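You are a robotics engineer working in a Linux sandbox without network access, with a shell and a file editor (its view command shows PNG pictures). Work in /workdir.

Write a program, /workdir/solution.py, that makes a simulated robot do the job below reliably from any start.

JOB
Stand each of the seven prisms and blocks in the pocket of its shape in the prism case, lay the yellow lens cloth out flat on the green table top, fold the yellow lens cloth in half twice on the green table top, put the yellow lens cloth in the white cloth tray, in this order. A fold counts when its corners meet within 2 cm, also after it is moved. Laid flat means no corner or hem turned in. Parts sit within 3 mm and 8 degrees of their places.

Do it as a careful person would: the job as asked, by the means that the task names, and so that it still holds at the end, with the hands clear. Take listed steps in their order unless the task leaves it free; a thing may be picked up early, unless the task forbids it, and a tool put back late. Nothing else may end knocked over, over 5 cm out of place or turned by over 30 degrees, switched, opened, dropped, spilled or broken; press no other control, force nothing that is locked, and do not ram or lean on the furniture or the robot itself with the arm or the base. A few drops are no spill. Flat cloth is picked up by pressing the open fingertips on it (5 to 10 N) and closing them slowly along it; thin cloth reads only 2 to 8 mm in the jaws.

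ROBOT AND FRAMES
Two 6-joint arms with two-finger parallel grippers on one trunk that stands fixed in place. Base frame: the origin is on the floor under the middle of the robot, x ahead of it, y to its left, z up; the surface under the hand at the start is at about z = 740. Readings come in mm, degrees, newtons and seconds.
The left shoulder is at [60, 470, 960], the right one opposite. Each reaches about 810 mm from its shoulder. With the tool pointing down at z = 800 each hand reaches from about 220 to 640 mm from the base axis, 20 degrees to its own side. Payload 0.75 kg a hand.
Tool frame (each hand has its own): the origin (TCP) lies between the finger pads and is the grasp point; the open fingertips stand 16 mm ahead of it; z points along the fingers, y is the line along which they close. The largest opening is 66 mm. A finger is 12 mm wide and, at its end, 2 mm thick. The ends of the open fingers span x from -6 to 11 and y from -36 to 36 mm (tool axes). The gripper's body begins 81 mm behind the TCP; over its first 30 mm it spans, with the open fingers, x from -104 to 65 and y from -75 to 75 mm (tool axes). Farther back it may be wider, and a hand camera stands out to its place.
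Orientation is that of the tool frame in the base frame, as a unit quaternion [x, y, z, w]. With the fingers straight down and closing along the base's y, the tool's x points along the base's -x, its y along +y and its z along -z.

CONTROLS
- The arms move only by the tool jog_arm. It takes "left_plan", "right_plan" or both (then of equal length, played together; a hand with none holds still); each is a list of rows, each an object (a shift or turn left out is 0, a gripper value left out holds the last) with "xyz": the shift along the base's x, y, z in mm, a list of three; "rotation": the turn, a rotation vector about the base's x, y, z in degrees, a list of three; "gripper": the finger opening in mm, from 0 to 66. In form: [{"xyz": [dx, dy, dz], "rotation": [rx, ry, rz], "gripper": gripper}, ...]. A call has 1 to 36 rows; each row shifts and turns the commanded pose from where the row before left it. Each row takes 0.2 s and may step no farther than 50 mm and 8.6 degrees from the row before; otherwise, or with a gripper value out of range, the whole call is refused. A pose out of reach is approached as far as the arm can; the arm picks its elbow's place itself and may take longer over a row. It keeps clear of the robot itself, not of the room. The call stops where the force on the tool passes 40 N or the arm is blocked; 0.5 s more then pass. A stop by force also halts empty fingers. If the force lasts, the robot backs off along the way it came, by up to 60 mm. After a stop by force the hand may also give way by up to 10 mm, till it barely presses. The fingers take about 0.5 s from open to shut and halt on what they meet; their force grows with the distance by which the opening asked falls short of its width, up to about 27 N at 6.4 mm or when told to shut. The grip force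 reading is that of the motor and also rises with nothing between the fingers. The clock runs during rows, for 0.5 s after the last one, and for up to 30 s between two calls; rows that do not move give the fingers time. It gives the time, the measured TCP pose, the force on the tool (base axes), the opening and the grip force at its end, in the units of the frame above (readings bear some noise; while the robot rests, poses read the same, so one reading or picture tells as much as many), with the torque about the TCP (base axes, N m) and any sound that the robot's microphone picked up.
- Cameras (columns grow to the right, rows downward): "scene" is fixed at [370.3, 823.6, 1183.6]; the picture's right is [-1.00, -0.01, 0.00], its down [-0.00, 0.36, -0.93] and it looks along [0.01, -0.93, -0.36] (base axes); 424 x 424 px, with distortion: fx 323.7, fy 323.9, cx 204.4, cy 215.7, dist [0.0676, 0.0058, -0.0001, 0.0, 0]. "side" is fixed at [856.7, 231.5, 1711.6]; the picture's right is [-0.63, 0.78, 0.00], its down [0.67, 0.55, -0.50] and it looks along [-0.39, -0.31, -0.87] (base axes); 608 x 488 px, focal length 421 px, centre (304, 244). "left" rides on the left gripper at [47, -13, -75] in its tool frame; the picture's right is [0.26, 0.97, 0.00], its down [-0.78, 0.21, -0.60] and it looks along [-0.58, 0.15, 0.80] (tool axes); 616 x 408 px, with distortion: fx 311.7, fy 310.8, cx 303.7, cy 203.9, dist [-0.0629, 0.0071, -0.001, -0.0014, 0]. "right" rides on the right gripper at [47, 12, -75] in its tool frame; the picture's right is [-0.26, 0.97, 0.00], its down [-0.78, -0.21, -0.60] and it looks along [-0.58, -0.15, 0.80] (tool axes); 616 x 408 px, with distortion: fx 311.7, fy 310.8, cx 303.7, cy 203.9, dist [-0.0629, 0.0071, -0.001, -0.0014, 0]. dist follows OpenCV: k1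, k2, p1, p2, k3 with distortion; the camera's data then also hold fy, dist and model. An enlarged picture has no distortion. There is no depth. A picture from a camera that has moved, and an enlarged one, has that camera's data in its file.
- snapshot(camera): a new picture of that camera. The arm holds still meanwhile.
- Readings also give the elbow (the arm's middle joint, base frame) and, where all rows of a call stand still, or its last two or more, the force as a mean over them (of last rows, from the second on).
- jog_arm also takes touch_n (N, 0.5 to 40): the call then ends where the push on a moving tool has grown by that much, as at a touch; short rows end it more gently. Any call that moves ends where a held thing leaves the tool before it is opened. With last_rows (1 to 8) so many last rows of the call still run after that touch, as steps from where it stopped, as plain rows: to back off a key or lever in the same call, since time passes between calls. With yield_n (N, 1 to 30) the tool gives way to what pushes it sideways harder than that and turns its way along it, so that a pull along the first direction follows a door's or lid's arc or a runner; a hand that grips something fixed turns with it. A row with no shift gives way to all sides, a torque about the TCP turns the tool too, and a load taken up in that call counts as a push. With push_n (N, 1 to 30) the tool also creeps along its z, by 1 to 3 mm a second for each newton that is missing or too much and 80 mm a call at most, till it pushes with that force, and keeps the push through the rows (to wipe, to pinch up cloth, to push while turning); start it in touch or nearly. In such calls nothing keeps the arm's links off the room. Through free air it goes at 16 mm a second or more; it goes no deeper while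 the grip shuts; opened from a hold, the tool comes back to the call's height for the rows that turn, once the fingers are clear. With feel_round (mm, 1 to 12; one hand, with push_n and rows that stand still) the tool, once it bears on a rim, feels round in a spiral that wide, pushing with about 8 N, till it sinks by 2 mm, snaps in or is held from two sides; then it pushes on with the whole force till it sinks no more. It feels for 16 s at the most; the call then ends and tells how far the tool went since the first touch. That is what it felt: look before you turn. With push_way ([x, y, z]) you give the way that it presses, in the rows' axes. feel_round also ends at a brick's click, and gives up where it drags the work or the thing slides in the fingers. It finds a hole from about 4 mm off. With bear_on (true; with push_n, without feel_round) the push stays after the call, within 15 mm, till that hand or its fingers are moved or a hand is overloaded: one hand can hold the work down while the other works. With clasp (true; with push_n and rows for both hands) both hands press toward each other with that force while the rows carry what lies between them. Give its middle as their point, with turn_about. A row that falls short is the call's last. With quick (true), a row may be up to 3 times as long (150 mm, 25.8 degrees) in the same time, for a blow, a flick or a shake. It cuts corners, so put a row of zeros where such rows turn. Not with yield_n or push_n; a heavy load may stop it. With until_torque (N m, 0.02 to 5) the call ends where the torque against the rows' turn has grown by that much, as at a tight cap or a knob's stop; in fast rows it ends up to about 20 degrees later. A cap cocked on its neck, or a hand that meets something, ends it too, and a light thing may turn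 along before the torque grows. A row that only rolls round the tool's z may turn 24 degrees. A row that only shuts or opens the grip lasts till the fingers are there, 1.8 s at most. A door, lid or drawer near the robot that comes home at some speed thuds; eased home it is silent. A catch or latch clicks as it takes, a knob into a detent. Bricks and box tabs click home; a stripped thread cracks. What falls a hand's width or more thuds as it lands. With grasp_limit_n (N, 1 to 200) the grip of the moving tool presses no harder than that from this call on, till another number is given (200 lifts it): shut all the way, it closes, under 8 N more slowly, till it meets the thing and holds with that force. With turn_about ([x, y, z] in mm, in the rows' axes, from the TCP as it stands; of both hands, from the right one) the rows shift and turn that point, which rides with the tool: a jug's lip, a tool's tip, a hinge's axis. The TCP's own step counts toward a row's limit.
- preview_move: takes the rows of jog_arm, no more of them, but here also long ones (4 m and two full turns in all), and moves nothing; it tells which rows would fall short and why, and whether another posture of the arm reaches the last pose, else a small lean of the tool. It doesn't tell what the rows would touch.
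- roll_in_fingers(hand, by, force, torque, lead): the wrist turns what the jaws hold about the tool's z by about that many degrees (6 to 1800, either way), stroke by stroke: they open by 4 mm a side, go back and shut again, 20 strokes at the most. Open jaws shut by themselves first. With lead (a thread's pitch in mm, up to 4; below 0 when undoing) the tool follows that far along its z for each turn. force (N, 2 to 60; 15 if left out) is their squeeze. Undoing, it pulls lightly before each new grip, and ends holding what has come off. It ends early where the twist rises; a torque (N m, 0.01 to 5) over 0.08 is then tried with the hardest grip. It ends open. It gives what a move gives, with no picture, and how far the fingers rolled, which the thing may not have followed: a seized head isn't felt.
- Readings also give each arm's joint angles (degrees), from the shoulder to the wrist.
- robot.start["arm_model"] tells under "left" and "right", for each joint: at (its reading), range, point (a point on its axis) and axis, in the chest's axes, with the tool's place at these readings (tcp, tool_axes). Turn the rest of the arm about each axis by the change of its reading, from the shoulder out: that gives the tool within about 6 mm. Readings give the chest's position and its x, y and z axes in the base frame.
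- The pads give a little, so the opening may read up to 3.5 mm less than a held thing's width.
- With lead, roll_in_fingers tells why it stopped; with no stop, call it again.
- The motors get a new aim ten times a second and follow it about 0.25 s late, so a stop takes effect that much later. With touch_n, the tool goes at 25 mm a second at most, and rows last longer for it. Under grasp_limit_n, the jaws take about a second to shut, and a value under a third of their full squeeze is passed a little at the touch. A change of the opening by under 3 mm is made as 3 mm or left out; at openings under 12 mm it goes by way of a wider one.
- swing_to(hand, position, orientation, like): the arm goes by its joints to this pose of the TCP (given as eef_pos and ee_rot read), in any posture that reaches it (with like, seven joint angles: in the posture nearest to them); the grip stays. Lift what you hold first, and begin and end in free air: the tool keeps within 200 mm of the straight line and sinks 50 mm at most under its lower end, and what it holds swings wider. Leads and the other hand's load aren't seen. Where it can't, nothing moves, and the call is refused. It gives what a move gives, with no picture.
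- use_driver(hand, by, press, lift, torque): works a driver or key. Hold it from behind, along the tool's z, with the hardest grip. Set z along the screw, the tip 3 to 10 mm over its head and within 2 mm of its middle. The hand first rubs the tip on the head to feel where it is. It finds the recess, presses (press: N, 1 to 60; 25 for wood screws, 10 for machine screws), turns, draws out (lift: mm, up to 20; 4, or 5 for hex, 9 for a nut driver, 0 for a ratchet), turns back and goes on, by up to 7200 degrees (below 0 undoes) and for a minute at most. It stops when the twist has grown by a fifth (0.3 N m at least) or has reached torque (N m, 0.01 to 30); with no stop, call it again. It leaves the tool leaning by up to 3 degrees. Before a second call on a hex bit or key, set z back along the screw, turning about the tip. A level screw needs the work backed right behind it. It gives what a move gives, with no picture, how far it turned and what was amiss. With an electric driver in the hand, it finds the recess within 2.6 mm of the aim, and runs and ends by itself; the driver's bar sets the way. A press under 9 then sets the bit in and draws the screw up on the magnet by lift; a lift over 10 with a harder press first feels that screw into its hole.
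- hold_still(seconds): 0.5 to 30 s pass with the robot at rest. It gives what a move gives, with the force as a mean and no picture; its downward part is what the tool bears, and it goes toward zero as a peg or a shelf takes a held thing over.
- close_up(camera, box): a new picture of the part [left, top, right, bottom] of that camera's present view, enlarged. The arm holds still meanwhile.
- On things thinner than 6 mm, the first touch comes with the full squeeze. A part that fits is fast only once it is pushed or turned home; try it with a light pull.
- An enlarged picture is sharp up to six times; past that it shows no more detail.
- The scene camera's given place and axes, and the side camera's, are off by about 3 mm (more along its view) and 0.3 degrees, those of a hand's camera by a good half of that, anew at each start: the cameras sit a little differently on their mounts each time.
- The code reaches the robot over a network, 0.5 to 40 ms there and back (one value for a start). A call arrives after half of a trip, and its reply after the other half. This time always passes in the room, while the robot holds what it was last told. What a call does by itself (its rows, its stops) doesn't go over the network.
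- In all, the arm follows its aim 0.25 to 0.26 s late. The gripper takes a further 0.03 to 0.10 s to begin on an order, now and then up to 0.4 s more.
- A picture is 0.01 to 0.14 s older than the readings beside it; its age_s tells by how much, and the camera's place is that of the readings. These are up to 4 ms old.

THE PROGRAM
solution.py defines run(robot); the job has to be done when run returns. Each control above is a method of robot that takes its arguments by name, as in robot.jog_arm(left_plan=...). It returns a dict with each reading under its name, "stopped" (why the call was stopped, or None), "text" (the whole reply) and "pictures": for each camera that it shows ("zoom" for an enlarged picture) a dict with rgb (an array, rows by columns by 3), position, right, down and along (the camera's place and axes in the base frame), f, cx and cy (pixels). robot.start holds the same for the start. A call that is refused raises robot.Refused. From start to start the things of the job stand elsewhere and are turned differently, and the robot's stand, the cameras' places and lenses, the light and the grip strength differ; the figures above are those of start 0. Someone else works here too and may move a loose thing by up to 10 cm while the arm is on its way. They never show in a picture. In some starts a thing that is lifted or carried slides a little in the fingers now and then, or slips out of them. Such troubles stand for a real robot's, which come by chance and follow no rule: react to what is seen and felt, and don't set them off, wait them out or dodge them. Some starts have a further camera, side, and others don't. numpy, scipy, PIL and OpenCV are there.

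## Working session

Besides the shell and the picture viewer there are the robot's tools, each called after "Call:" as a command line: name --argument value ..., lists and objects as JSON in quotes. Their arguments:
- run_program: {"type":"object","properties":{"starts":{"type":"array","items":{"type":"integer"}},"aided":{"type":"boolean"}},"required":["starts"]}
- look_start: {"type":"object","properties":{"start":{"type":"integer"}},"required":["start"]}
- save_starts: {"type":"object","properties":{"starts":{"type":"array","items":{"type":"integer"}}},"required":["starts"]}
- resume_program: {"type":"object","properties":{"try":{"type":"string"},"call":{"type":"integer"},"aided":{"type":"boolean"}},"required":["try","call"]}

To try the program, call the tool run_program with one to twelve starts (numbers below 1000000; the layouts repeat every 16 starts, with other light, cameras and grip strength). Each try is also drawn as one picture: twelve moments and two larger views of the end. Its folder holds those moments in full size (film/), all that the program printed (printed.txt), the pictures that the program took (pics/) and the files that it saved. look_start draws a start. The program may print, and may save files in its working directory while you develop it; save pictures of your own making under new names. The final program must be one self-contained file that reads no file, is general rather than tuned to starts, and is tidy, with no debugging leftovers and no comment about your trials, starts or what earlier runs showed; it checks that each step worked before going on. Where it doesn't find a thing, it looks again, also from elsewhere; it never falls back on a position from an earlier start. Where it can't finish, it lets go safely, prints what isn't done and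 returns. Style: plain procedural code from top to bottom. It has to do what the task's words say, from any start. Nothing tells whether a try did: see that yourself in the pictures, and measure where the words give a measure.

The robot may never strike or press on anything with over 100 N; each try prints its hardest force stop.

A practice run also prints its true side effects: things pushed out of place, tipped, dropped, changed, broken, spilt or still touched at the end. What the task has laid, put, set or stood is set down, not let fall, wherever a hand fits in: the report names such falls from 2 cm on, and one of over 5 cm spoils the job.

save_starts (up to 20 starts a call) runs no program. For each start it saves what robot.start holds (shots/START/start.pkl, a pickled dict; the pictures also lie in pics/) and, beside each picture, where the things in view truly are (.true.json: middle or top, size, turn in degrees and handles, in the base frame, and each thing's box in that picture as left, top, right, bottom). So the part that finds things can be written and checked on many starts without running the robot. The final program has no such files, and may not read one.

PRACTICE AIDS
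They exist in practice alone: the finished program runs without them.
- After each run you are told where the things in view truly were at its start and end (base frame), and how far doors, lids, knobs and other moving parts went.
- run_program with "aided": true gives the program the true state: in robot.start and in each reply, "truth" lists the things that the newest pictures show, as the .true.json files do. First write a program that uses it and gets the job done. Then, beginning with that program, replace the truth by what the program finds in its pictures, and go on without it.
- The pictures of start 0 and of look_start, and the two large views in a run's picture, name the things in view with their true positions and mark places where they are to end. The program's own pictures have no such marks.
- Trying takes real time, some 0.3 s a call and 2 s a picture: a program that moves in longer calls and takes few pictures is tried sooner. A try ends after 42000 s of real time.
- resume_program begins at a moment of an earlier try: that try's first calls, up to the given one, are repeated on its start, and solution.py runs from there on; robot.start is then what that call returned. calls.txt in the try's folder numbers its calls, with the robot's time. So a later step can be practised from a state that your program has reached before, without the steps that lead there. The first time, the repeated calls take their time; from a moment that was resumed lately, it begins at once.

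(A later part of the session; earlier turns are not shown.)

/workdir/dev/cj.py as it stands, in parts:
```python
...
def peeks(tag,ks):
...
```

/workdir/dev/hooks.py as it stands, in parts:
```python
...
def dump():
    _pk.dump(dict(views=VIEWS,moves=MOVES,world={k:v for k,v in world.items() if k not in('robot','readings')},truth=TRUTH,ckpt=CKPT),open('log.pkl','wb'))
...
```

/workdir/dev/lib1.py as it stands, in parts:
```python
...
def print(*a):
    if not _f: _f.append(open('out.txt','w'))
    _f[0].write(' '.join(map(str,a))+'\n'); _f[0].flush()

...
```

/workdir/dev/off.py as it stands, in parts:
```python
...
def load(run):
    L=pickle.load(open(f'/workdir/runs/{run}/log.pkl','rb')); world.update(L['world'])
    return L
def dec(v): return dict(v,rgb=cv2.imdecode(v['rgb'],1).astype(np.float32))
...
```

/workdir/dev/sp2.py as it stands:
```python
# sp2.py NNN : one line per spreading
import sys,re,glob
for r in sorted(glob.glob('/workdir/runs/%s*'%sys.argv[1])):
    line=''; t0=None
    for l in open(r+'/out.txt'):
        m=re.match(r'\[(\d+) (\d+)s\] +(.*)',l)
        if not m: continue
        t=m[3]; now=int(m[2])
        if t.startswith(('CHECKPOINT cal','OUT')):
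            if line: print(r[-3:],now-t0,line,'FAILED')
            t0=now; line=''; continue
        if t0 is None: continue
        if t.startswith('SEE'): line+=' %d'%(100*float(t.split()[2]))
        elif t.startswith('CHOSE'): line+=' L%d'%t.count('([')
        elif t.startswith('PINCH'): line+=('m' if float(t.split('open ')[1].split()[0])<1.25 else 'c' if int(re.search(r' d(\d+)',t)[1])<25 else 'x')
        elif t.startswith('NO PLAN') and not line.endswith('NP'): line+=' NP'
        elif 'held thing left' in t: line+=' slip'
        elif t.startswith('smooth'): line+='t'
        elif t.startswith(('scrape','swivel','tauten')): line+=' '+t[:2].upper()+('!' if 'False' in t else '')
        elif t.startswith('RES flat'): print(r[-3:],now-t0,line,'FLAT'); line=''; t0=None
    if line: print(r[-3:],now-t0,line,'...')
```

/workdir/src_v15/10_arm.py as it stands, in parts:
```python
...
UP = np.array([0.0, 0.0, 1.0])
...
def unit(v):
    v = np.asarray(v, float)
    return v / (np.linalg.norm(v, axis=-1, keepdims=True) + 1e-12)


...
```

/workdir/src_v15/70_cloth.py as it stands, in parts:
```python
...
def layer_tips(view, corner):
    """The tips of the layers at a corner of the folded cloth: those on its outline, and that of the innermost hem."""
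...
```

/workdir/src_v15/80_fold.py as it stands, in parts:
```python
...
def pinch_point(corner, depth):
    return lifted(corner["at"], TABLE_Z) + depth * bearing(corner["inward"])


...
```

```bash
cd /workdir && cat dev/off.py; cat dev/tt5.py; cat src/30_see.py | sed -n 1,90p
```

```text
import glob,pickle,sys,time,json
import os; os.path.exists("/workdir/v/a.png") and os.remove("/workdir/v/a.png")
exec(''.join(open(f).read() for f in sorted(glob.glob('/workdir/src/*.py'))))
np.set_printoptions(precision=2,suppress=True,linewidth=200)
class Fake:
    def __init__(s,n): s.start=pickle.load(open(f'/workdir/shots/{n%16}/start.pkl','rb'))
def truth0(n): return {t['name']:t for t in json.load(open(f'/workdir/shots/{n%16}/pics/000_side.true.json'))['things']}
def load(run):
    L=pickle.load(open(f'/workdir/runs/{run}/log.pkl','rb')); world.update(L['world'])
    return L
def dec(v): return dict(v,rgb=cv2.imdecode(v['rgb'],1).astype(np.float32))
def show(ims,cols,w=None,fn='/workdir/v/a.png'):
    ims=[np.clip(i,0,255).astype(np.uint8) for i in ims]; ims=[np.dstack([i]*3) if i.ndim==2 else i for i in ims]
    w=w or 1800//cols; h=int(w*ims[0].shape[0]/ims[0].shape[1]); o=[]
    for im in ims:
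        s=min(w/im.shape[1],h/im.shape[0]); im=cv2.resize(im,None,fx=s,fy=s,interpolation=cv2.INTER_AREA)[:h,:w]; b=np.zeros((h,w,3),np.uint8); b[:im.shape[0],:im.shape[1]]=im; o.append(b)
    while len(o)%cols: o.append(np.zeros((h,w,3),np.uint8))
    cv2.imwrite(fn,np.vstack([np.hstack(o[i:i+cols]) for i in range(0,len(o),cols)])[:,:,::-1])
def draw_prism(im,view,name,pose,col=(255,0,0)):
    fr=wire_frame(name,1.5); w=edges_in_sight(fr,apply(inverse(pose),view['pose'][0]))
    for p in project(view,apply(pose,fr[0][w>0])): cv2.circle(im,(int(p[0]*8),int(p[1]*8)),6,col,-1,cv2.LINE_AA,3)
    return im
def u8(v): return np.ascontiguousarray(np.clip(v['rgb'],0,255).astype(np.uint8))
# tt5.py cols w 'filter' [override file]
exec(open('/workdir/dev/off.py').read())
if len(sys.argv)>4: exec(open(sys.argv[4]).read())
ims=[]; dm=lambda P:pdist(P).max(initial=0)
for v in pickle.load(open('/workdir/dev/peeks.pkl','rb')):
    tag,k,off,tilt,c,quad=v['peek']; tag=tag[5:]; run=v['run']; n=int(run.split('t')[-1]); T=v['T']
    d=dec(v); tips=layer_tips(d,c); sl=unit(T.mean(0)-d['pose'][0]); fl=lambda P:np.cross(P,sl); E=dm(fl(tips)); D=dm(T); P=dm(fl(T))
    if not eval(sys.argv[3]): continue
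    im=np.ascontiguousarray(d['rgb'].clip(0,255).astype(np.uint8))
    for p in project(d,tips): cv2.circle(im,(int(p[0]),int(p[1])),9,(0,0,255),2)
    for p in project(d,T): cv2.circle(im,(int(p[0]),int(p[1])),4,(255,0,0),-1)
    cv2.putText(im,'%d %s %d T%d/%d p%d E%d'%(n,tag[:2],off,D,dm(T[:,:2]),P,E),(5,34),0,1.1,(255,0,0),3); ims.append(cv2.resize(im,(600,400)))
show(ims,int(sys.argv[1]),int(sys.argv[2]))


# ---------------------------------------------------------------- pictures

def as_view(picture):
    """A picture free of distortion, with its camera's pose and lens."""
    rgb, focal = np.asarray(picture["rgb"]), float(picture["f"])
    centre = np.array([picture["cx"], picture["cy"]]) - 0.5
    if picture.get("dist") is not None:
        lens = np.array([[focal, 0, centre[0]], [0, picture.get("fy", focal), centre[1]], [0, 0, 1.0]])
        plain = np.array([[focal, 0, centre[0]], [0, focal, centre[1]], [0, 0, 1.0]])
        maps = cv2.initUndistortRectifyMap(lens, np.asarray(picture["dist"], float), None, plain,
                                           rgb.shape[1::-1], cv2.CV_32FC1)
        rgb = cv2.remap(rgb, *maps, cv2.INTER_CUBIC, borderMode=cv2.BORDER_REPLICATE)
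    u, _, vt = np.linalg.svd(np.array([picture["right"], picture["down"], picture["along"]], float).T)
    return {"rgb": rgb.astype(np.float32), "focal": focal, "centre": centre,
            "pose": (np.array(picture["position"], float), u @ vt)}


def project(view, points):
    local = (np.asarray(points, float) - view["pose"][0]) @ view["pose"][1]
    return local[..., :2] / np.maximum(local[..., 2:], 1e-3) * view["focal"] + view["centre"]


def on_plane(view, pixels, z):
    """Where the rays through these pixels meet the height z."""
    flat = (np.asarray(pixels, float) - view["centre"]) / view["focal"]
    rays = np.concatenate([flat, np.ones_like(flat[..., :1])], axis=-1) @ view["pose"][1].T
    return view["pose"][0] + rays * (z - view["pose"][0][2]) / np.minimum(rays[..., 2:], -1e-3)


def inside(view, pixels, border=0.0):
    height, width = view["rgb"].shape[:2]
    return np.all((pixels >= border) & (pixels <= np.array([width, height]) - 1 - border), axis=-1)


def sample(image, pixels):
    """Values of an image at a two-dimensional array of pixels; zero outside."""
    pixels = np.clip(pixels, -1e4, 1e4).astype(np.float32)
    return cv2.remap(image.astype(np.float32, copy=False), pixels[..., 0], pixels[..., 1], cv2.INTER_LINEAR)


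def bare_view(camera):
    """What a camera would see now, without taking the picture."""
    view = dict(world["lenses"][camera])
    if camera in HANDS:
        view["pose"] = compose(tool(camera), camera_mount(camera))
    return view


def look(camera, around=None):
    """Take a picture, enlarged on the points `around` if any are given."""
    whole, box = bare_view(camera), None
    if around is not None:
        size, pixels = np.array(whole["rgb"].shape[1::-1]), project(whole, around)
        low, high = np.clip(pixels.min(axis=0), 0, size), np.clip(pixels.max(axis=0), 0, size)
        half = size * max(((high - low) / size).max(), 1 / 6) / 2
        middle = np.clip((low + high) / 2, half, size - half)
        if half[0] < 0.42 * size[0]:
            box = [int(round(v)) for v in np.r_[middle - half, middle + half]]
    if box is None:
        view = as_view(world["robot"].snapshot(camera=camera)["pictures"][camera])
    else:
        view = as_view(world["robot"].close_up(camera=camera, box=box)["pictures"]["zoom"])
    view["camera"] = camera
    if camera in HANDS:
        view.update(pose=whole["pose"], q=world[camera]["q"].copy(), opening=opening(camera))
    return view


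def grid_on(low, high, step, z):
    """Points on a level plane: rows run along y, columns along x."""
    x, y = np.meshgrid(np.arange(low[0], high[0], step), np.arange(low[1], high[1], step))
    return np.stack([x, y, np.full_like(x, z)], axis=-1)


def edge_normals(view, points, tangents):
    """Pixels of points on edges, and the edges' normals in the picture."""
    pixels = project(view, points)
    along = unit(project(view, points + 0.1 * tangents) - pixels)
    return pixels, np.c_[-along[:, 1], along[:, 0]]


def edge_slopes(view, points, normals, pivot):
    """How far points move along their normals, in pixels, for a shift (mm) and turn (degrees) about `pivot`."""
    position, R = view["pose"]
    local = (points - position) @ R
    depth = local[:, 2:]
    per_mm = np.c_[normals, -(normals * local[:, :2]).sum(axis=1, keepdims=True) / depth] @ R.T * view["focal"] / depth
    return np.c_[per_mm, np.radians(np.cross(points - pivot, per_mm))]
```

```bash
cd /workdir && python3 dev/tt5.py 6 330 'tag=="tray" and run[:3]=="119"'
```

```text
(no output)
```

View /workdir/v/a.png

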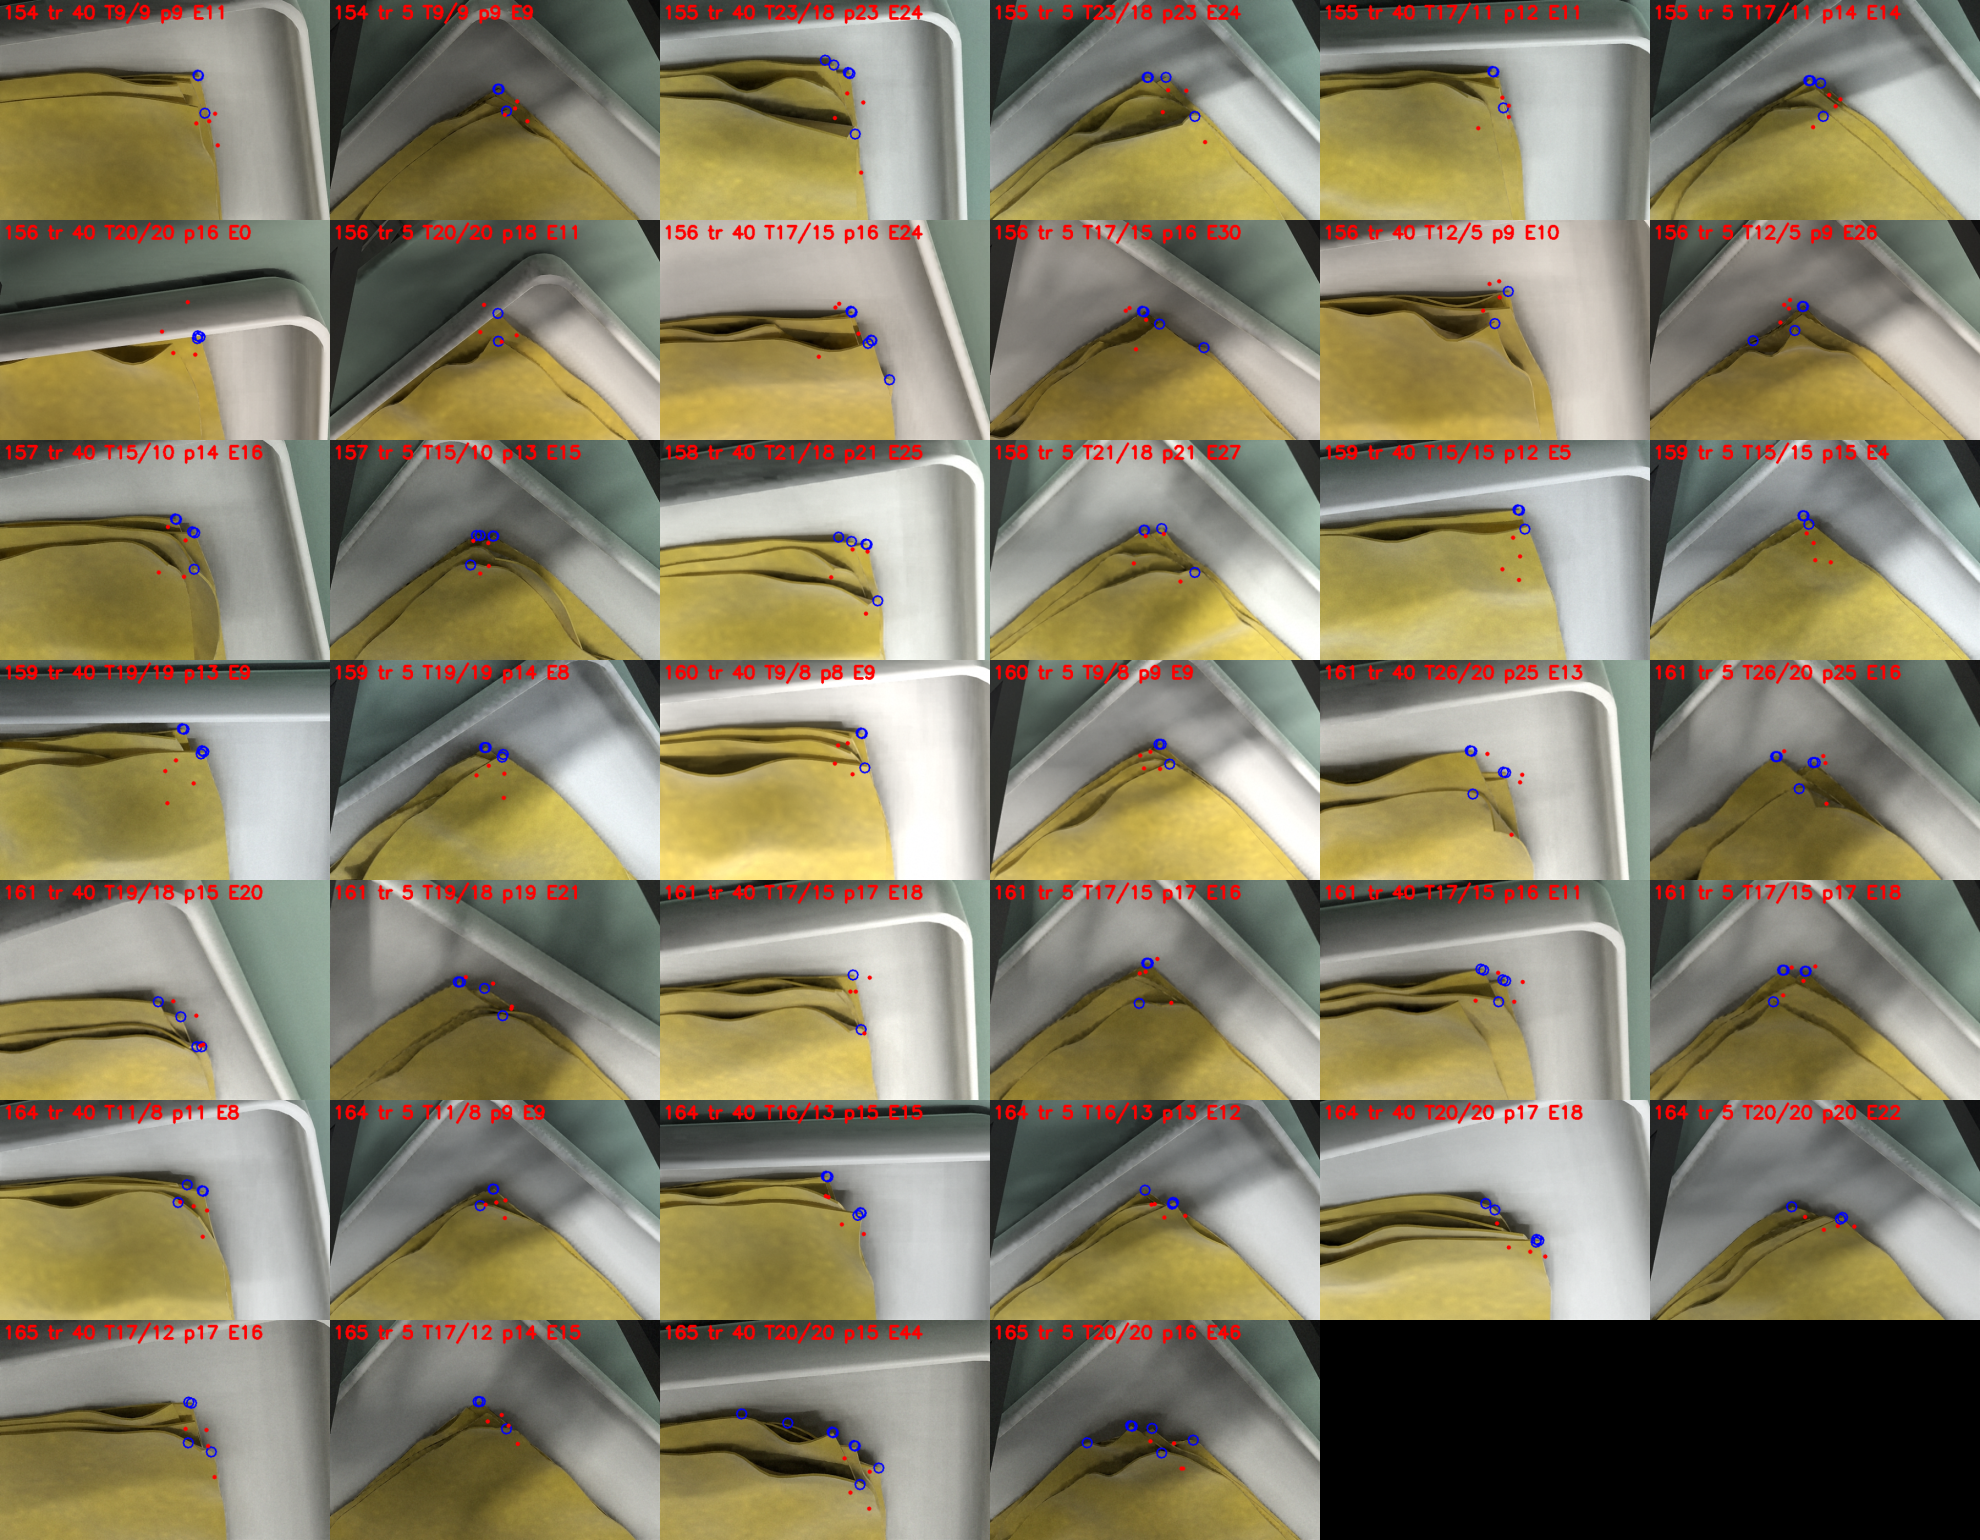

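```bash
cd /workdir && cat > dev/r1.py <<'E'
exec(open('/workdir/dev/off.py').read())
if len(sys.argv)>1: exec(open(sys.argv[1]).read())
dm=lambda P:pdist(P).max(initial=0)
C=[];cur=None;prev=None
for v in pickle.load(open('/workdir/dev/peeks.pkl','rb')):
    tag,k,off,tilt,c,quad=v['peek']; tag=tag[5:]; T=v['T']
    d=dec(v); tips=layer_tips(d,c); sl=unit(pinch_point(c,18.)+5*UP-d['pose'][0]); E=dm(np.cross(tips,sl))
    if cur is None or cur['run']!=v['run'] or (tag=='strip' and v['n']-prev>40): cur={'run':v['run']}; C.append(cur)
    prev=v['n']
    if off==40 or tag not in cur: cur[tag]={}
    cur[tag][off]=E; cur[tag]['T']=dm(T); cur[tag]['T2']=dm(T[:,:2]); cur[tag]['n']=v['n']
pickle.dump(C,open('/workdir/dev/cyc.pkl','wb'))
f=lambda s:'%3d %3d (%2d)'%(round(s.get(40,-1)),round(s.get(5,-1)),round(s['T'])) if s else ' '*12
for c in sorted((c for c in C if 'tray' in c),key=lambda c:np.mean([c['tray'][k] for k in (40,5) if k in c['tray']])):
    print(c['run'],'S',f(c.get('strip')),'P',f(c.get('packet')),'T',f(c['tray']),'%.1f/%.1f'%(c['tray']['T'],c['tray']['T2']),'BAD' if c['tray']['T']>20 else '')
print(len(C))
E
python3 dev/r1.py
```

```text
117_start133 S   8   9 ( 9) P   8   7 (15) T   1   7 (15) 14.9/14.9 
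113_start109 S   5   5 ( 4) P  18  16 (15) T   5   4 (10) 10.5/5.8 
118_start144 S   2   3 ( 5) P   5   6 (10) T   5   4 (10) 10.3/7.6 
119_start159 S   1   7 ( 6) P   3   4 (16) T   6   4 (16) 15.7/15.1 
118_start147 S  11  12 (12) P   8   9 (15) T   6   5 (13) 13.3/13.3 
119_start156 S   6   6 ( 7) P   5  -1 (21) T   1  11 (20) 20.1/20.1 BAD
118_start143 S   7   8 ( 8) P   7   1 (13) T   1  11 (13) 13.5/12.1 
118_start148 S   3   4 ( 4) P   5   5 ( 7) T   7   6 ( 7) 7.1/6.4 
117_start138 S   8   7 ( 9) P  11  11 (11) T   7   9 ( 9) 9.3/7.1 
114_start102 S   1   3 ( 2) P   8  -1 (12) T   9   8 (12) 12.2/10.8 
119_start164 S   9   4 ( 8) P  10  10 (14) T   9   9 (12) 11.9/8.5 
119_start159 S  15  13 (15) P  10  12 (24) T  10   8 (20) 19.7/19.1 
119_start160 S  17   7 (13) P   8   7 (10) T  10   9 ( 9) 9.4/8.9 
117_start139 S   8   9 ( 9) P   7   5 ( 9) T  11   8 ( 9) 9.1/8.6 
115_start115 S  15   1 ( 5) P   7   6 ( 7) T  10  10 (10) 9.7/7.6 
115_start121 S  14  16 (12) P   9   9 ( 9) T  10  11 (11) 11.5/10.8 
118_start141 S  10   9 (10) P  10  10 (13) T   8  12 (10) 9.9/8.5 
117_start129 S   9  10 (10) P  10  12 (12) T   8  13 (10) 10.0/9.2 
119_start154 S   2   3 ( 2) P   8   8 ( 8) T  11  10 ( 9) 9.4/9.2 
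117_start134 S   6   7 ( 7) P  13  13 (16) T  10  11 (17) 17.3/15.8 
115_start114 S   8   7 ( 9) P  12  11 (15) T  10  13 (18) 17.8/11.2 
115_start117 S   1   1 ( 2) P   4   1 (11) T  11  12 (12) 11.6/11.4 
118_start151 S   1   7 ( 7) P   8  11 (13) T  13  11 (10) 9.8/9.0 
118_start147 S   4   1 ( 3) P  10  11 (24) T  11  13 (24) 24.2/19.7 BAD
119_start155 S   8   6 ( 8) P  11  15 (16) T  12  15 (17) 17.1/11.0 
118_start148 S   7   8 ( 7) P  14  12 (16) T  13  14 (14) 13.6/7.2 
118_start149 S   8   7 ( 3) P   7  -1 ( 9) T  13  14 (14) 13.7/12.4 
115_start121 S   1  12 (11) P  16  14 (23) T  14  14 (16) 16.3/8.6 
115_start119 S   5   5 ( 5) P  14  14 (20) T  14  14 (18) 18.2/14.6 
119_start164 S   6   3 ( 7) P   5   7 (17) T  16  13 (16) 16.2/13.4 
118_start146 S  16  12 ( 6) P  17  14 (18) T  14  15 (15) 14.8/8.5 
119_start161 S   4   3 ( 5) P  22  15 (23) T  14  16 (26) 26.4/20.2 BAD
119_start161 S   9  10 (11) P  17  17 (16) T  12  18 (17) 17.1/15.7 
118_start146 S   9  10 (10) P  16  16 (17) T  11  20 (11) 11.0/10.6 
118_start150 S  10   9 (10) P  11   6 (12) T  13  18 (11) 10.8/10.8 
119_start157 S   5   5 ( 9) P  12   7 (18) T  16  16 (16) 15.7/10.3 
115_start122 S  10   9 (11) P  12  12 (14) T  16  17 (16) 16.2/14.2 
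118_start150 S   8   7 ( 9) P  12   6 (20) T  13  19 (19) 18.6/9.5 
119_start165 S   8   9 ( 9) P  10   9 (17) T  17  16 (17) 17.0/12.1 
118_start150 S   8   1 ( 9) P  13   8 (11) T  15  18 (14) 14.2/8.9 
115_start116 S  14  15 (12) P  15  12 (22) T  16  17 (22) 22.1/20.6 BAD
117_start132 S   7   7 ( 6) P  16  16 (14) T  16  18 (16) 16.1/9.4 
118_start152 S  10   7 ( 9) P   6  13 (15) T  15  19 (17) 17.4/14.9 
117_start136 S   7   8 ( 8) P  14   9 (16) T  17  18 (16) 15.8/9.0 
119_start161 S  11  11 (15) P  17  18 (13) T  18  16 (18) 17.5/15.3 
117_start134 S   5   3 ( 7) P  15  17 (18) T  17  19 (19) 19.3/9.1 
118_start146 S   5   3 ( 4) P  18  11 (16) T  18  19 (18) 18.2/10.8 
115_start121 S   3   3 ( 2) P   8  11 (15) T  18  19 (19) 18.8/17.8 
119_start156 S  19   7 ( 7) P  12  -1 (12) T  10  27 (12) 12.1/5.1 
115_start122 S   7   5 ( 7) P  12  -1 (20) T  20  17 (20) 20.2/7.8 BAD
118_start149 S   3   4 ( 3) P  12  15 (15) T  22  18 (18) 18.2/17.8 
118_start151 S  11  11 (11) P  19  22 (23) T  19  21 (22) 21.7/21.6 BAD
118_start144 S   3   3 ( 5) P  20  21 (25) T  20  21 (23) 22.6/19.7 BAD
117_start139 S  18   5 (13) P  14  17 (16) T  18  24 (18) 18.5/12.0 
119_start164 S  17  17 ( 7) P  12  12 (20) T  20  22 (21) 20.8/20.8 BAD
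118_start142 S   5   3 ( 7) P  11  -1 (20) T  22  21 (24) 24.0/17.1 BAD
119_start161 S   1  11 (10) P  16  11 (19) T  22  21 (19) 19.4/18.4 
118_start148 S   8   9 (13) P  13  -1 (18) T  19  24 (19) 19.4/17.1 
117_start129 S   6   5 ( 6) P  16  17 (16) T  30  15 (17) 16.6/16.5 
118_start144 S   9   8 ( 9) P  16  -1 (22) T  23  24 (23) 23.2/23.2 BAD
118_start141 S  11   5 ( 5) P  44  19 (21) T  27  22 (22) 22.5/22.5 BAD
119_start155 S   5   1 ( 4) P  18  17 (20) T  25  24 (23) 23.5/18.0 BAD
119_start158 S  11   9 (12) P  11  -1 (20) T  27  28 (22) 21.8/18.7 BAD
119_start156 S   3   1 ( 5) P   7   9 (18) T  24  30 (17) 17.0/15.3 
118_start152 S  10   7 (11) P  16  -1 (19) T  35  37 (19) 19.0/14.8 
119_start165 S  11   1 (22) P  10   9 (24) T  46  46 (20) 20.3/20.2 BAD
150
```

```bash
cd /workdir && python3 dev/tt5.py 6 330 'tag!="strip" and D>19.5 and E<15.5'
```

```text
(no output)
```

View /workdir/v/a.png

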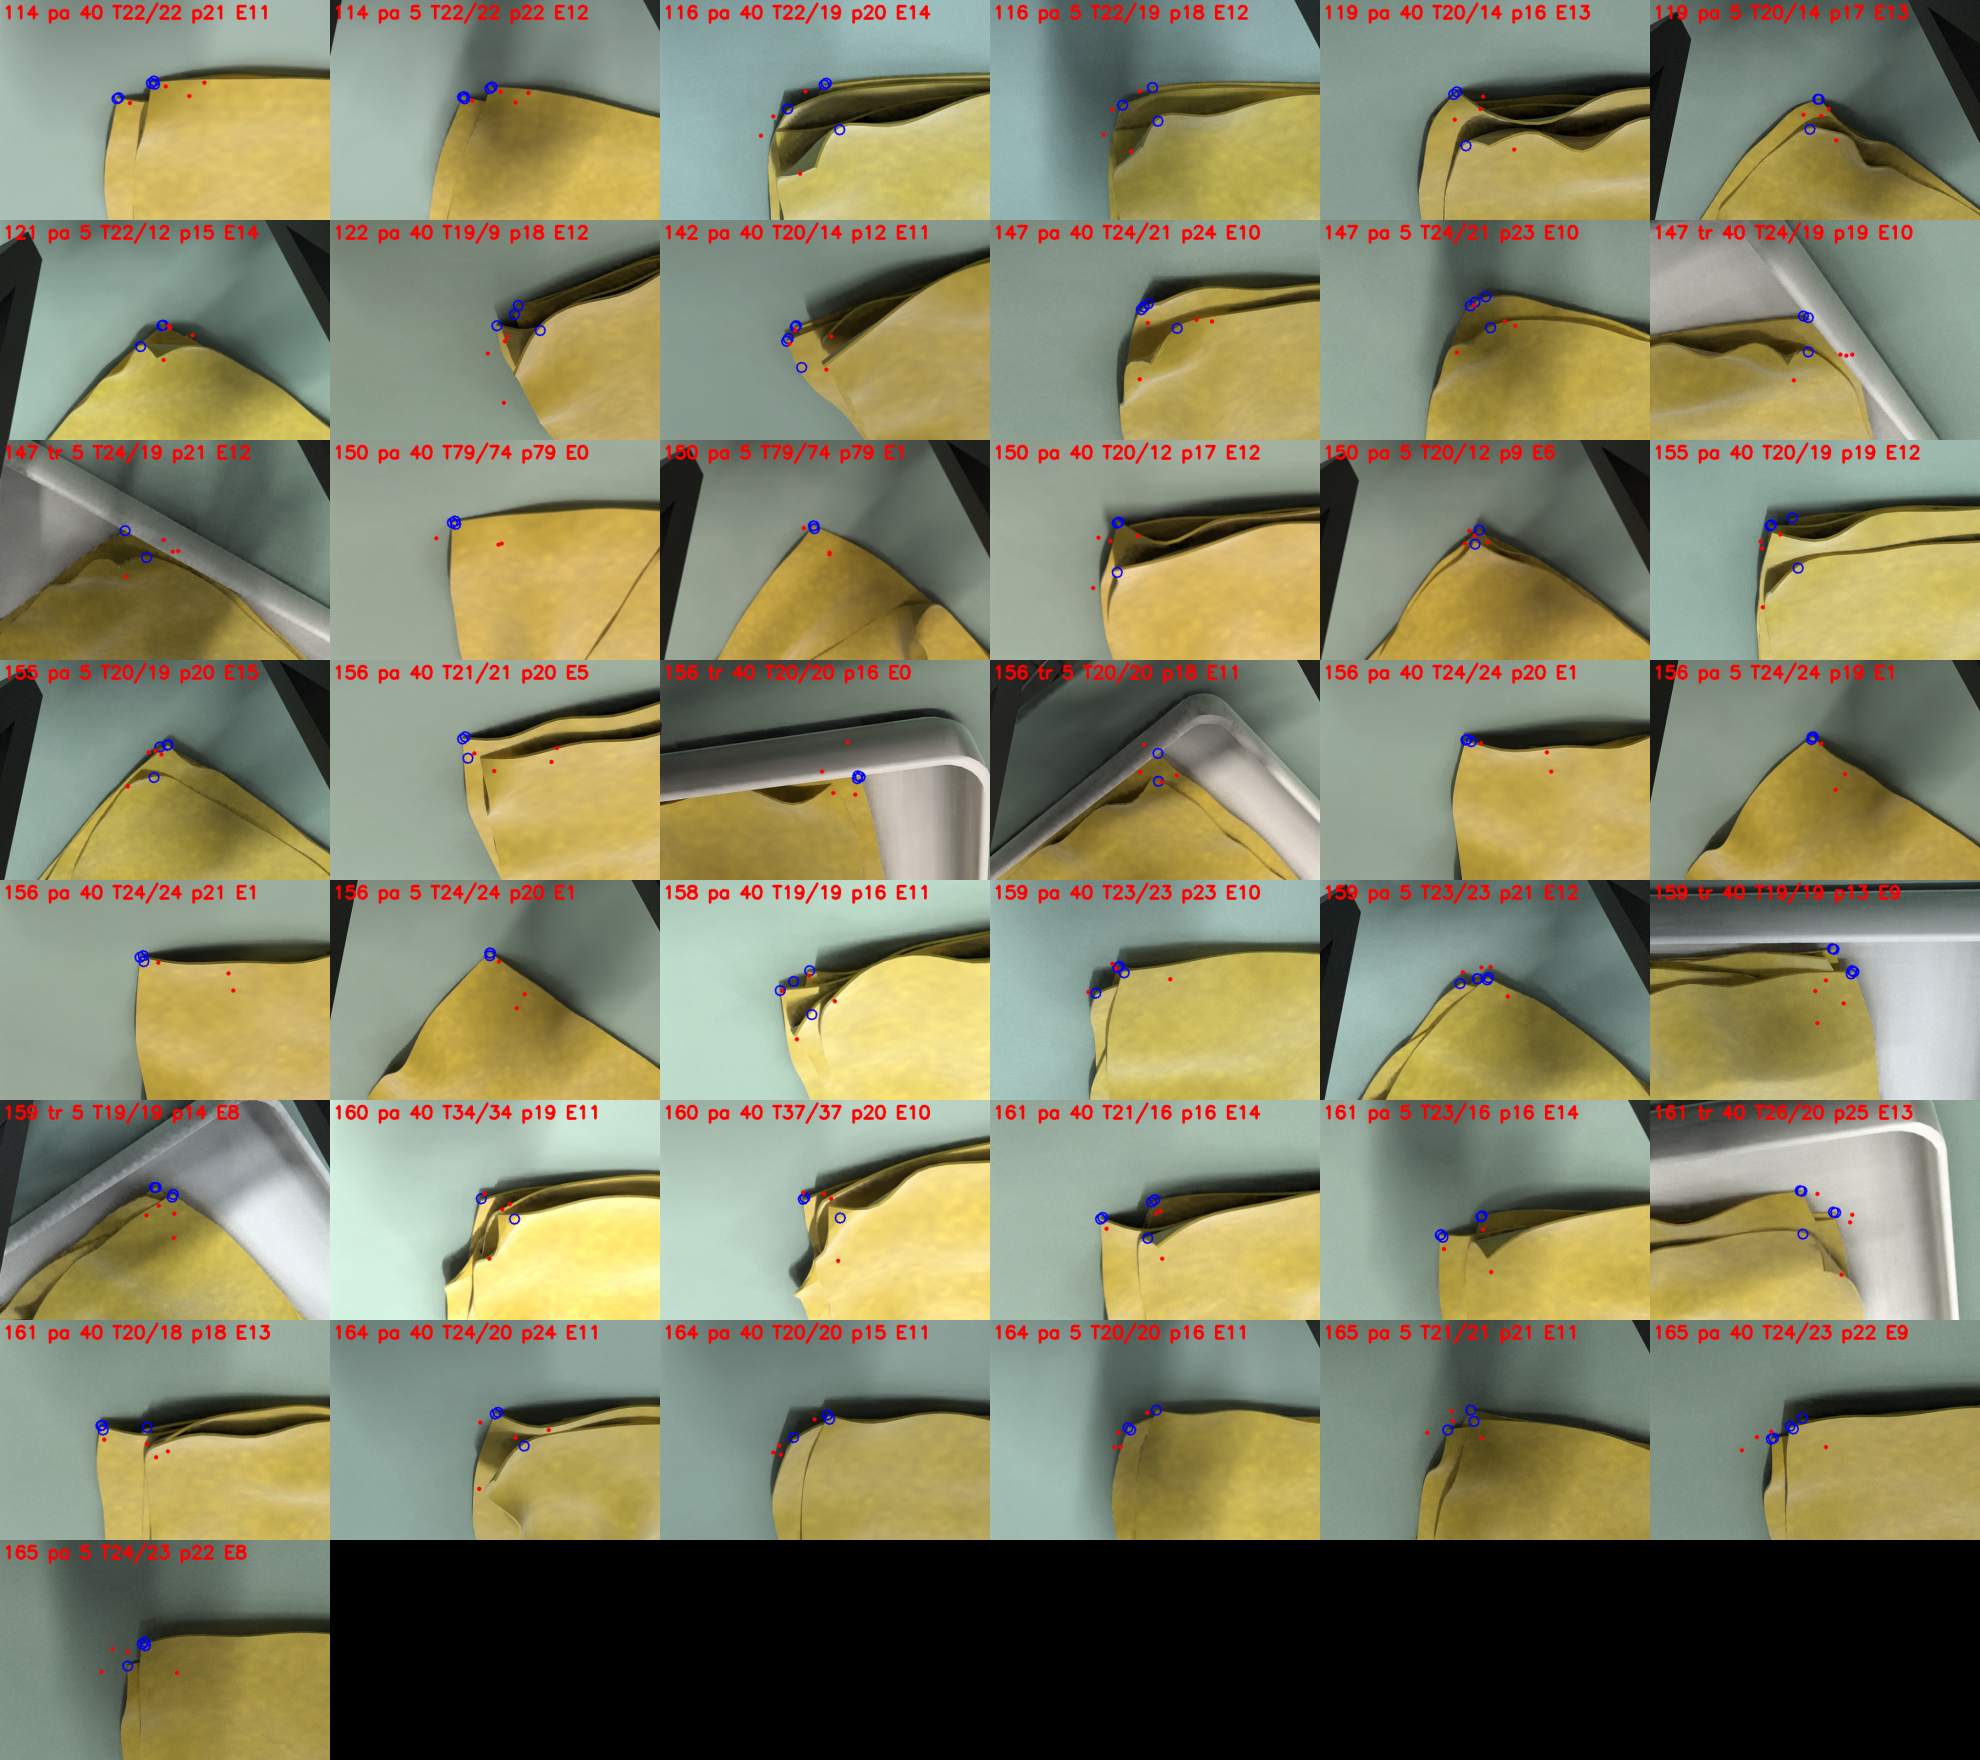

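```bash
cd /workdir && cat dev/q2.py | cut -c1-260; python3 dev/q2.py 118 119 | cut -c1-170; grep -h RIM runs/119_*/out.txt | awk '$4<100{printf "%s ",$4}'
```

```text
exec(open('/workdir/dev/off.py').read())
import re
for r in sorted(sum((glob.glob('/workdir/runs/%s_*'%p) for p in sys.argv[1:]),[])):
    run=r.split('/')[-1]; L=load(run); txt=open(r+'/out.txt').read()
    for m in re.finditer(r'\[(\d+) \d+s\] +in tray (\S+)',txt):
        b=[v for v in L['views'] if v['n']<=int(m[1])][-1]
        st=re.findall(r'stow (\(-?\d.*\)) \[(.*)\]',txt[:m.start()])[-1]; pin=re.findall(r'PINCH r.*open (\S+)',txt[:m.start()])[-1]
        tb=b['truth']['white cloth tray']; t=b['truth']['yellow lens cloth']; yaw=wrap(tb['yaw'],90.); f=lambda p:(np.array(p)[...,:2]-tb['centre'][:2])@turn(2,yaw)[:2,:2]
        C=f(t['corners']); C=[C[(C@bearing(a)[:2]).argmax()] for a in (45,135,225,315)]; C=np.array(C); O=f(t['own_corners']).mean(0)
        print(run[-3:],'%5.1f'%float(m[2]),'yaw %3.0f'%yaw,'rot %3.0f'%(heading(O-C[3])-135),'open',O.round(),'stance',st[0],'turn',st[1].split()[-1],'pinch',pin)
141   7.0 yaw   6 rot   5 open [-88.  42.] stance (-112, 0, 26) turn 177. pinch 5.70
141  26.1 yaw   6 rot  -5 open [-61.  68.] stance (-110, 0, 24) turn 175. pinch 2.90
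142  22.6 yaw -12 rot  -4 open [-61.  66.] stance (-103, -15, 27) turn 151. pinch 2.50
143  10.6 yaw  -6 rot   8 open [-91.  47.] stance (-113, 0, 26) turn 169. pinch 2.90
144  23.2 yaw   5 rot  -6 open [-60.  68.] stance (-108, 0, 25) turn 175. pinch 2.30
144   9.1 yaw   5 rot   3 open [-88.  48.] stance (-111, 0, 26) turn 178. pinch 2.70
144  -1.0 yaw   5 rot  16 open [-99.  27.] stance (-112, 15, 22) turn 164. pinch 2.30
146  19.5 yaw  11 rot   3 open [-83.  57.] stance (-109, -15, 27) turn 195. pinch 2.20
146  23.9 yaw  11 rot  -0 open [-76.  62.] stance (-111, 0, 25) turn 182. pinch 2.00
146  17.6 yaw  11 rot  -1 open [-81.  56.] stance (-110, 0, 24) turn 180. pinch 2.20
147  -2.8 yaw -14 rot -17 open [-30.  93.] stance (-105, -15, 29) turn 167. pinch 3.20
147  -2.4 yaw -14 rot -18 open [-26.  94.] stance (-108, -15, 28) turn 170. pinch 4.50
148  13.2 yaw   6 rot -13 open [-39.  75.] stance (-105, -15, 27) turn 186. pinch 6.90
148  23.0 yaw   6 rot  -1 open [-78.  56.] stance (-113, 0, 26) turn 179. pinch 2.60
148  25.0 yaw   6 rot  -4 open [-62.  73.] stance (-101, 0, 27) turn 182. pinch 9.90
149   5.2 yaw  -9 rot   5 open [-80.  41.] stance (-102, 0, 25) turn 154. pinch 2.70
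149  22.4 yaw  -9 rot  -3 open [-61.  63.] stance (-109, 0, 24) turn 161. pinch 6.60
150  22.6 yaw  14 rot  -1 open [-71.  60.] stance (-109, 0, 25) turn 181. pinch 2.60
150  23.1 yaw  14 rot  -3 open [-64.  62.] stance (-103, -15, 30) turn 190. pinch 2.30
150  20.6 yaw  14 rot  -3 open [-73.  59.] stance (-111, 0, 26) turn 183. pinch 2.60
151  16.4 yaw -10 rot   0 open [-69.  56.] stance (-112, 0, 26) turn 164. pinch 2.60
151  22.7 yaw -10 rot  -5 open [-62.  67.] stance (-101, 0, 28) turn 168. pinch 8.20
152   5.5 yaw -14 rot   4 open [-78.  46.] stance (-111, 0, 24) turn 158. pinch 2.70
152  18.6 yaw -14 rot  -6 open [-60.  61.] stance (-112, 0, 25) turn 144. pinch 3.80
154  27.1 yaw   7 rot  -6 open [-68.  70.] stance (-111, 0, 26) turn 176. pinch 2.60
155  26.6 yaw  15 rot  -3 open [-67.  68.] stance (-112, 0, 25) turn 185. pinch 2.10
155  18.2 yaw  15 rot  -3 open [-76.  53.] stance (-112, 0, 26) turn 186. pinch 2.10
156   9.0 yaw   6 rot   2 open [-83.  67.] stance (-109, 0, 24) turn 173. pinch 2.20
156  -0.9 yaw   6 rot -14 open [-28.  75.] stance (-101, 0, 27) turn 180. pinch 3.20
156  23.0 yaw   6 rot  -4 open [-63.  61.] stance (-111, 0, 26) turn 175. pinch 2.80
157  24.3 yaw   6 rot  -9 open [-58.  69.] stance (-100, 0, 27) turn 179. pinch 5.60
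158  22.0 yaw -12 rot  -3 open [-57.  66.] stance (-109, -15, 26) turn 157. pinch 2.00
159  25.0 yaw  -6 rot  -1 open [-67.  63.] stance (-114, 0, 26) turn 169. pinch 6.60
159   6.2 yaw  -6 rot   2 open [-78.  43.] stance (-110, 0, 23) turn 166. pinch 2.40
160  25.0 yaw   6 rot  -2 open [-70.  63.] stance (-101, 0, 28) turn 182. pinch 2.70
161  11.0 yaw -18 rot  -6 open [-51.  66.] stance (-101, 0, 28) turn 158. pinch 2.20
161   3.1 yaw -18 rot -18 open [-35.  81.] stance (-111, 0, 23) turn 153. pinch 2.20
161  22.6 yaw -18 rot  -2 open [-60.  66.] stance (-104, -15, 28) turn 162. pinch 2.90
161  25.0 yaw -18 rot  -0 open [-67.  63.] stance (-100, -15, 29) turn 158. pinch 2.20
164  23.3 yaw   6 rot  -6 open [-68.  67.] stance (-113, -15, 29) turn 179. pinch 3.10
164  11.0 yaw   6 rot   2 open [-82.  49.] stance (-107, 0, 24) turn 173. pinch 2.40
164  12.3 yaw   6 rot -11 open [-49.  61.] stance (-112, 0, 24) turn 178. pinch 5.90
165  15.4 yaw  -9 rot -10 open [-54.  59.] stance (-99, 0, 27) turn 166. pinch 3.60
165  22.9 yaw  -9 rot  -0 open [-59.  56.] stance (-106, -15, 28) turn 173. pinch 2.40
32.98 30.69 23.84 6.13 20.65 36.41 30.89 35.58 34.17 20.50 32.30 31.64 13.45 33.04 32.53 35.69 20.52 35.44 40.36 36.37 
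```

```bash
cd /workdir && grep -B1 "verdict False" runs/119_*/out.txt | grep -v "^--" | sed 's/runs.119_start//; s/.out.txt//' | paste - - | cut -c1-140; cat dev/tv.py | cut -c1-250; python3 dev/sp2.py 119 | cut -c1-260
```

```text
154-[606 1156s] MEASURES [140. 149. 151. 164.] 12	154:[606 1156s]    verdict False true 20
154-[991 1889s] MEASURES [293. 153. 300. 148.] 23	154:[991 1889s]    verdict False true 28
155-[1288 2608s] MEASURES [142. 148. 145. 165.] 14	155:[1288 2608s]    verdict False true 14
157-[1059 2163s] MEASURES [126. 157. 174. 160.] 15	157:[1059 2163s]    verdict False true 64
158-[974 1972s] MEASURES [145. 118. 159. 183.] 18	158:[974 1972s]    verdict False true 75
159-[774 1550s] MEASURES [294. 132. 277. 162.] 14	159:[774 1550s]    verdict False true 288
162-[634 1264s] MEASURES [122. 154. 147. 152.] 9	162:[634 1264s]    verdict False true 28
163-[370 714s] MEASURES [125. 287. 104. 305.] 14	163:[370 714s]    verdict False true 27
163-[1274 2630s] MEASURES [138. 163. 152. 174.] 14	163:[1274 2630s]    verdict False true 38
164-[1492 3006s] MEASURES [137. 164. 156. 147.] 16	164:[1492 3006s]    verdict False true 24
# tv.py cols w tags NNN... : packet from above (rectified) at RES tags
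exec(open('/workdir/dev/off.py').read())
ims=[]
for r in sorted(sum((glob.glob('/workdir/runs/%s*'%p) for p in sys.argv[4:]),[])):
    run=r.split('/')[-1]; L=load(run)
    for v in L['views']:
        if v.get('result') in sys.argv[3].split(','):
            t=v['truth']['yellow lens cloth']; T=np.array(t['own_corners']); c=np.array(t['corners'])[:,:2].mean(0)
            g=grid_on(c-135,c+135,1.,746).transpose(1,0,2)[::-1,::-1]; im=sample(dec(v)['rgb'],project(v,g)).astype(np.uint8).copy()
            for p in T: cv2.circle(im,(int(c[1]+135-p[1]),int(c[0]+135-p[0])),1,(255,0,0),-1)
            cv2.putText(im,'%s %s %d'%(run.split('t')[-1],v['result'][0],pdist(T).max()),(3,15),0,0.5,(255,0,0),1); ims.append(im)
show(ims,int(sys.argv[1]),int(sys.argv[2]))
154 236  17 L1c 38 L2cx 46 L2cc 88 SW 91 L2cc 94t 93t 92 FLAT
154 281  23 L1c 28 L2cc slip 31 L2cx 28 L2xc 63 L2cc 92t 92t 90 TA 92 FLAT
154 546  25 L2xc 27 L2xc 26 L2xc 27 L2xx 27 L2cx 36 L2cx 38 L2cc 61 L2cc 91tt 91ttt 93 SW 94 SC 95tt 94 FLAT
154 429  48 L2xx 45 L2xx 64 L2xc 54 L2cc 85t 87t 87 SC 89t 90 SW 92 SC 93tt 93 SW 93 FLAT
155 416  17 L1c 38 L2mcmc 70 L2 slipcc 53 L2cx 70 L2cx 86 L2cc 91t 91ttt 92 SW 90 SW 91 FLAT
155 140  23 L1c 52 L2cc 92t 92t 90 TA 92 FLAT
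155 335  23 L1c 39 L2 39 L2xx 61 L2cc 87tt 89 89 L2cc 91tt 92ttt 92 FLAT
155 306  22 L1c 39 L2cx 88t 89t 88 SC 91t 91 SW 91 SC 93tt 92 FLAT
156 207  19 L1c 42 L2xc 76 L2cc 92t 92ttt 92 FLAT
156 585  25 L1c 35 L2mxc 66 SW 66 L2xx 66 L2xc 68 SW 68 L2cc 93tt 93t 92 SW 93 SC 93tt 94 SW 93 SC 94ttt 94 SW 92 FLAT
156 282  24 L1c 37 L2xc 67 L2cc 66 L2xc 69 L2cc 92t 91ttt 92 FLAT
156 443  24 L1c 28 L2xc 46 L2cx 51 L2cx 28 L2cx 79 L2cmc 79 L2cc 91t 92t 91 SC 93tt 93 FLAT
157 179  19 L1c 48 L2xc 84 L2mcc 90t 91t 90 FLAT
157 940  23 L1c 27 L2 slipcmx slip 27 L2cmx 48 L2cc 40 L2xc 48 L2xc 77 SW 75 L2xc 78 L2cc slip 78 L2xc 79 L2cc 89t 90t 90 SC 91tt 92 SW 91 SC 92tt 93 SW 93 SC 93tt 94 94 L2cc 93t 93tt 94 SW 92 FLAT
157 725  25 L2xx 21 L2cx 52 L2cc 80 L2cx 90t 91ttt 91 SW 90 SC 91tt 91 SW 90 SC 91ttt 91 91 L2xc 89t 89t 89 SW 91 SC 91tt 91 SW 91 FLAT
158 236  16 L1x 36 L2xx 62 SW 68 L2mcmc 91tt 91t 90 FLAT
158 236  49 L2mcc 77 L2xc NP 75 L2xx 78 L2xc 92tt 93t 91 FLAT
158 582  23 L1c slip 23 L2xx 14 L2xc 15 L2 slipxc 31 L2cc 44 L2cc 69 L2cc 89t 89ttt 89 SC 92t 91 SW 91 SC 92tt 92 FLAT
158 349  24 L2xx 55 L2xc 43 L2xc 37 L2xc 88tt 88tt 89 SC 90t 91 FLAT
159 324  17 L1x 26 L2cx 72 L2cc 90t 90ttt 89 SW 92 SC 93tt 93 SW 92 TA 93 FLAT
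159 408  23 L1c 31 L2xx 43 L2xx 68 L2mcc 89t 90tt 90 SW 85 TA 87 SC 90tt 89 SW 87 TA 90 FLAT
159 157  45 L2mxc 51 L2cc 90t 91t 90 FLAT
159 801  23 L1c 33 L2cx 35 L1x 33 L2xx 27 L2cx NP 21 L2cx NP 20 L2mx 21 L1mx 30 L2cx NP 24 L2mx 23 L1x 42 L2xx 51 L2cx NP 28 L2cmmm 30 L1c 38 L2xx 43 L1c 28 L2cmm 28 L2xx 41 L2cc FAILED
160 323  18 L1mmm 19 L1x 28 L2xx 37 L2cx 43 L2cc 78 L2cc 87tt 89t 88 TA 90 FLAT
160 822  23 L1c 36 L2cx NP 17 L2xc 50 L2cc 62 SW 61 L2xc 51 L2cx 81 L2cc 87tt 88tt 88 TA 89 SC 91tt 88 SW 89 SC 91ttt 90 TA 90 SW 91 SC 92ttt 93 SW 91 TA 91 FLAT
160 275  47 L2cc 80 L2cc 90t 91ttt 90 SW 91 SC 93tt 91 SW 92 FLAT
160 782  47 L2cc 75 L2mmmcc 70 L2xx 56 L2mmcmx slip NP 19 L2xx 55 L2mcc 34 L1c 50 L2xc 76 L2cc 89tt 90t 88 TA 89 SC 90tt 90 SW 88 TA 89 SC 90tt 90 SW 89 SW 90 FLAT
161 273  20 L1mc 34 L2cc 87t 87t 87 TA 88 SC 90t 89 SW 91 SW 91 FLAT
161 268  24 L1c 28 L2cmmx 63 SW 65 L2cc 90t 89ttt 89 FLAT
161 261  24 L1c 33 L2xx 32 L2xc 40 L2cc 92t 92ttt 92 FLAT
161 457  23 L1c 38 L2cx 71 L2mcc 91t 91ttt 90 TA 92 SC 92tt 92 SW 91 SC 92ttt 92 SW 91 FLAT
162 245  19 L1x 30 L2mcx 62 L2cx 65 L2cc 90tt 91t 90 FLAT
162 276  23 L1c 39 L2cx 76 L2cc 90tt 91ttt 92 SW 92 SW 92 FLAT
162 283  22 L2xmc 23 L2cc 78 SW 78 L2xc 80 L2cmc 92t 91tt 92 FLAT
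162 412  24 L1mmc 24 L1x 23 L2xx 56 L2cx 88tt 89ttt 90 SW 91 SC 92tt 92 SW 92 FLAT
163 591  20 L1mc 30 L2xx 34 L2mcc 34 L2cc 33 L2cc 87 L2mxmm 85 L2mcc 91tt 90tt 91 SC 92tt 91 SW 91 SC 91tt 91 FLAT
163 560  37 L2cc 53 L2xx 63 L2cc 84 L2cc 91tt 92t 91 SC 92tt 92 SW 91 SC 91ttt 92 92 L2cc 91t 91ttt 91 FLAT
163 811  24 L1c 39 L2cx 56 L2xc 88tt 91ttt 92 SC 92tt 92 SW 92 SC 92tt 92 SW 91 SC 94ttt 94 SW 90 TA 93 SC 94ttt 94 94 L2mcc 92tt 92ttt 92 FLAT
164 211  19 L1mc 46 L2mxc 75 L2cc 92t 92tt 93 FLAT
164 230  23 L1c 36 L2xc 51 L2cx 67 SW 67 L2cc 92t 92t 91 FLAT
164 254  23 L1c 41 L2cc 75 SW 77 L2cc 93tt 93ttt 92 FLAT
164 195  23 L1mc 44 L2cc 61 L2cx 90t 91t 91 FLAT
164 242  23 L1c 45 L2cx 53 L2cx 91tt 91tt 92 SW 92 FLAT
165 234  18 L1 18 L1x 47 L2cc 83 L2cc 93tt 93ttt 94 FLAT
165 364  23 L1c 50 L2xc 66 L2xx 41 L2cx 57 L2cc 90t 89ttt 90 SC 92t 92 FLAT
165 166  24 L1c 42 L2cc 93t 94ttt 93 FLAT
165 275  23 L1c 36 L2xc 62 L2cx 86tt 88t 88 SC 90tt 91 FLAT
165 264  24 L1mc 25 L2xc 34 L2cx 39 L2cc 89tt 90t 89 FLAT
```

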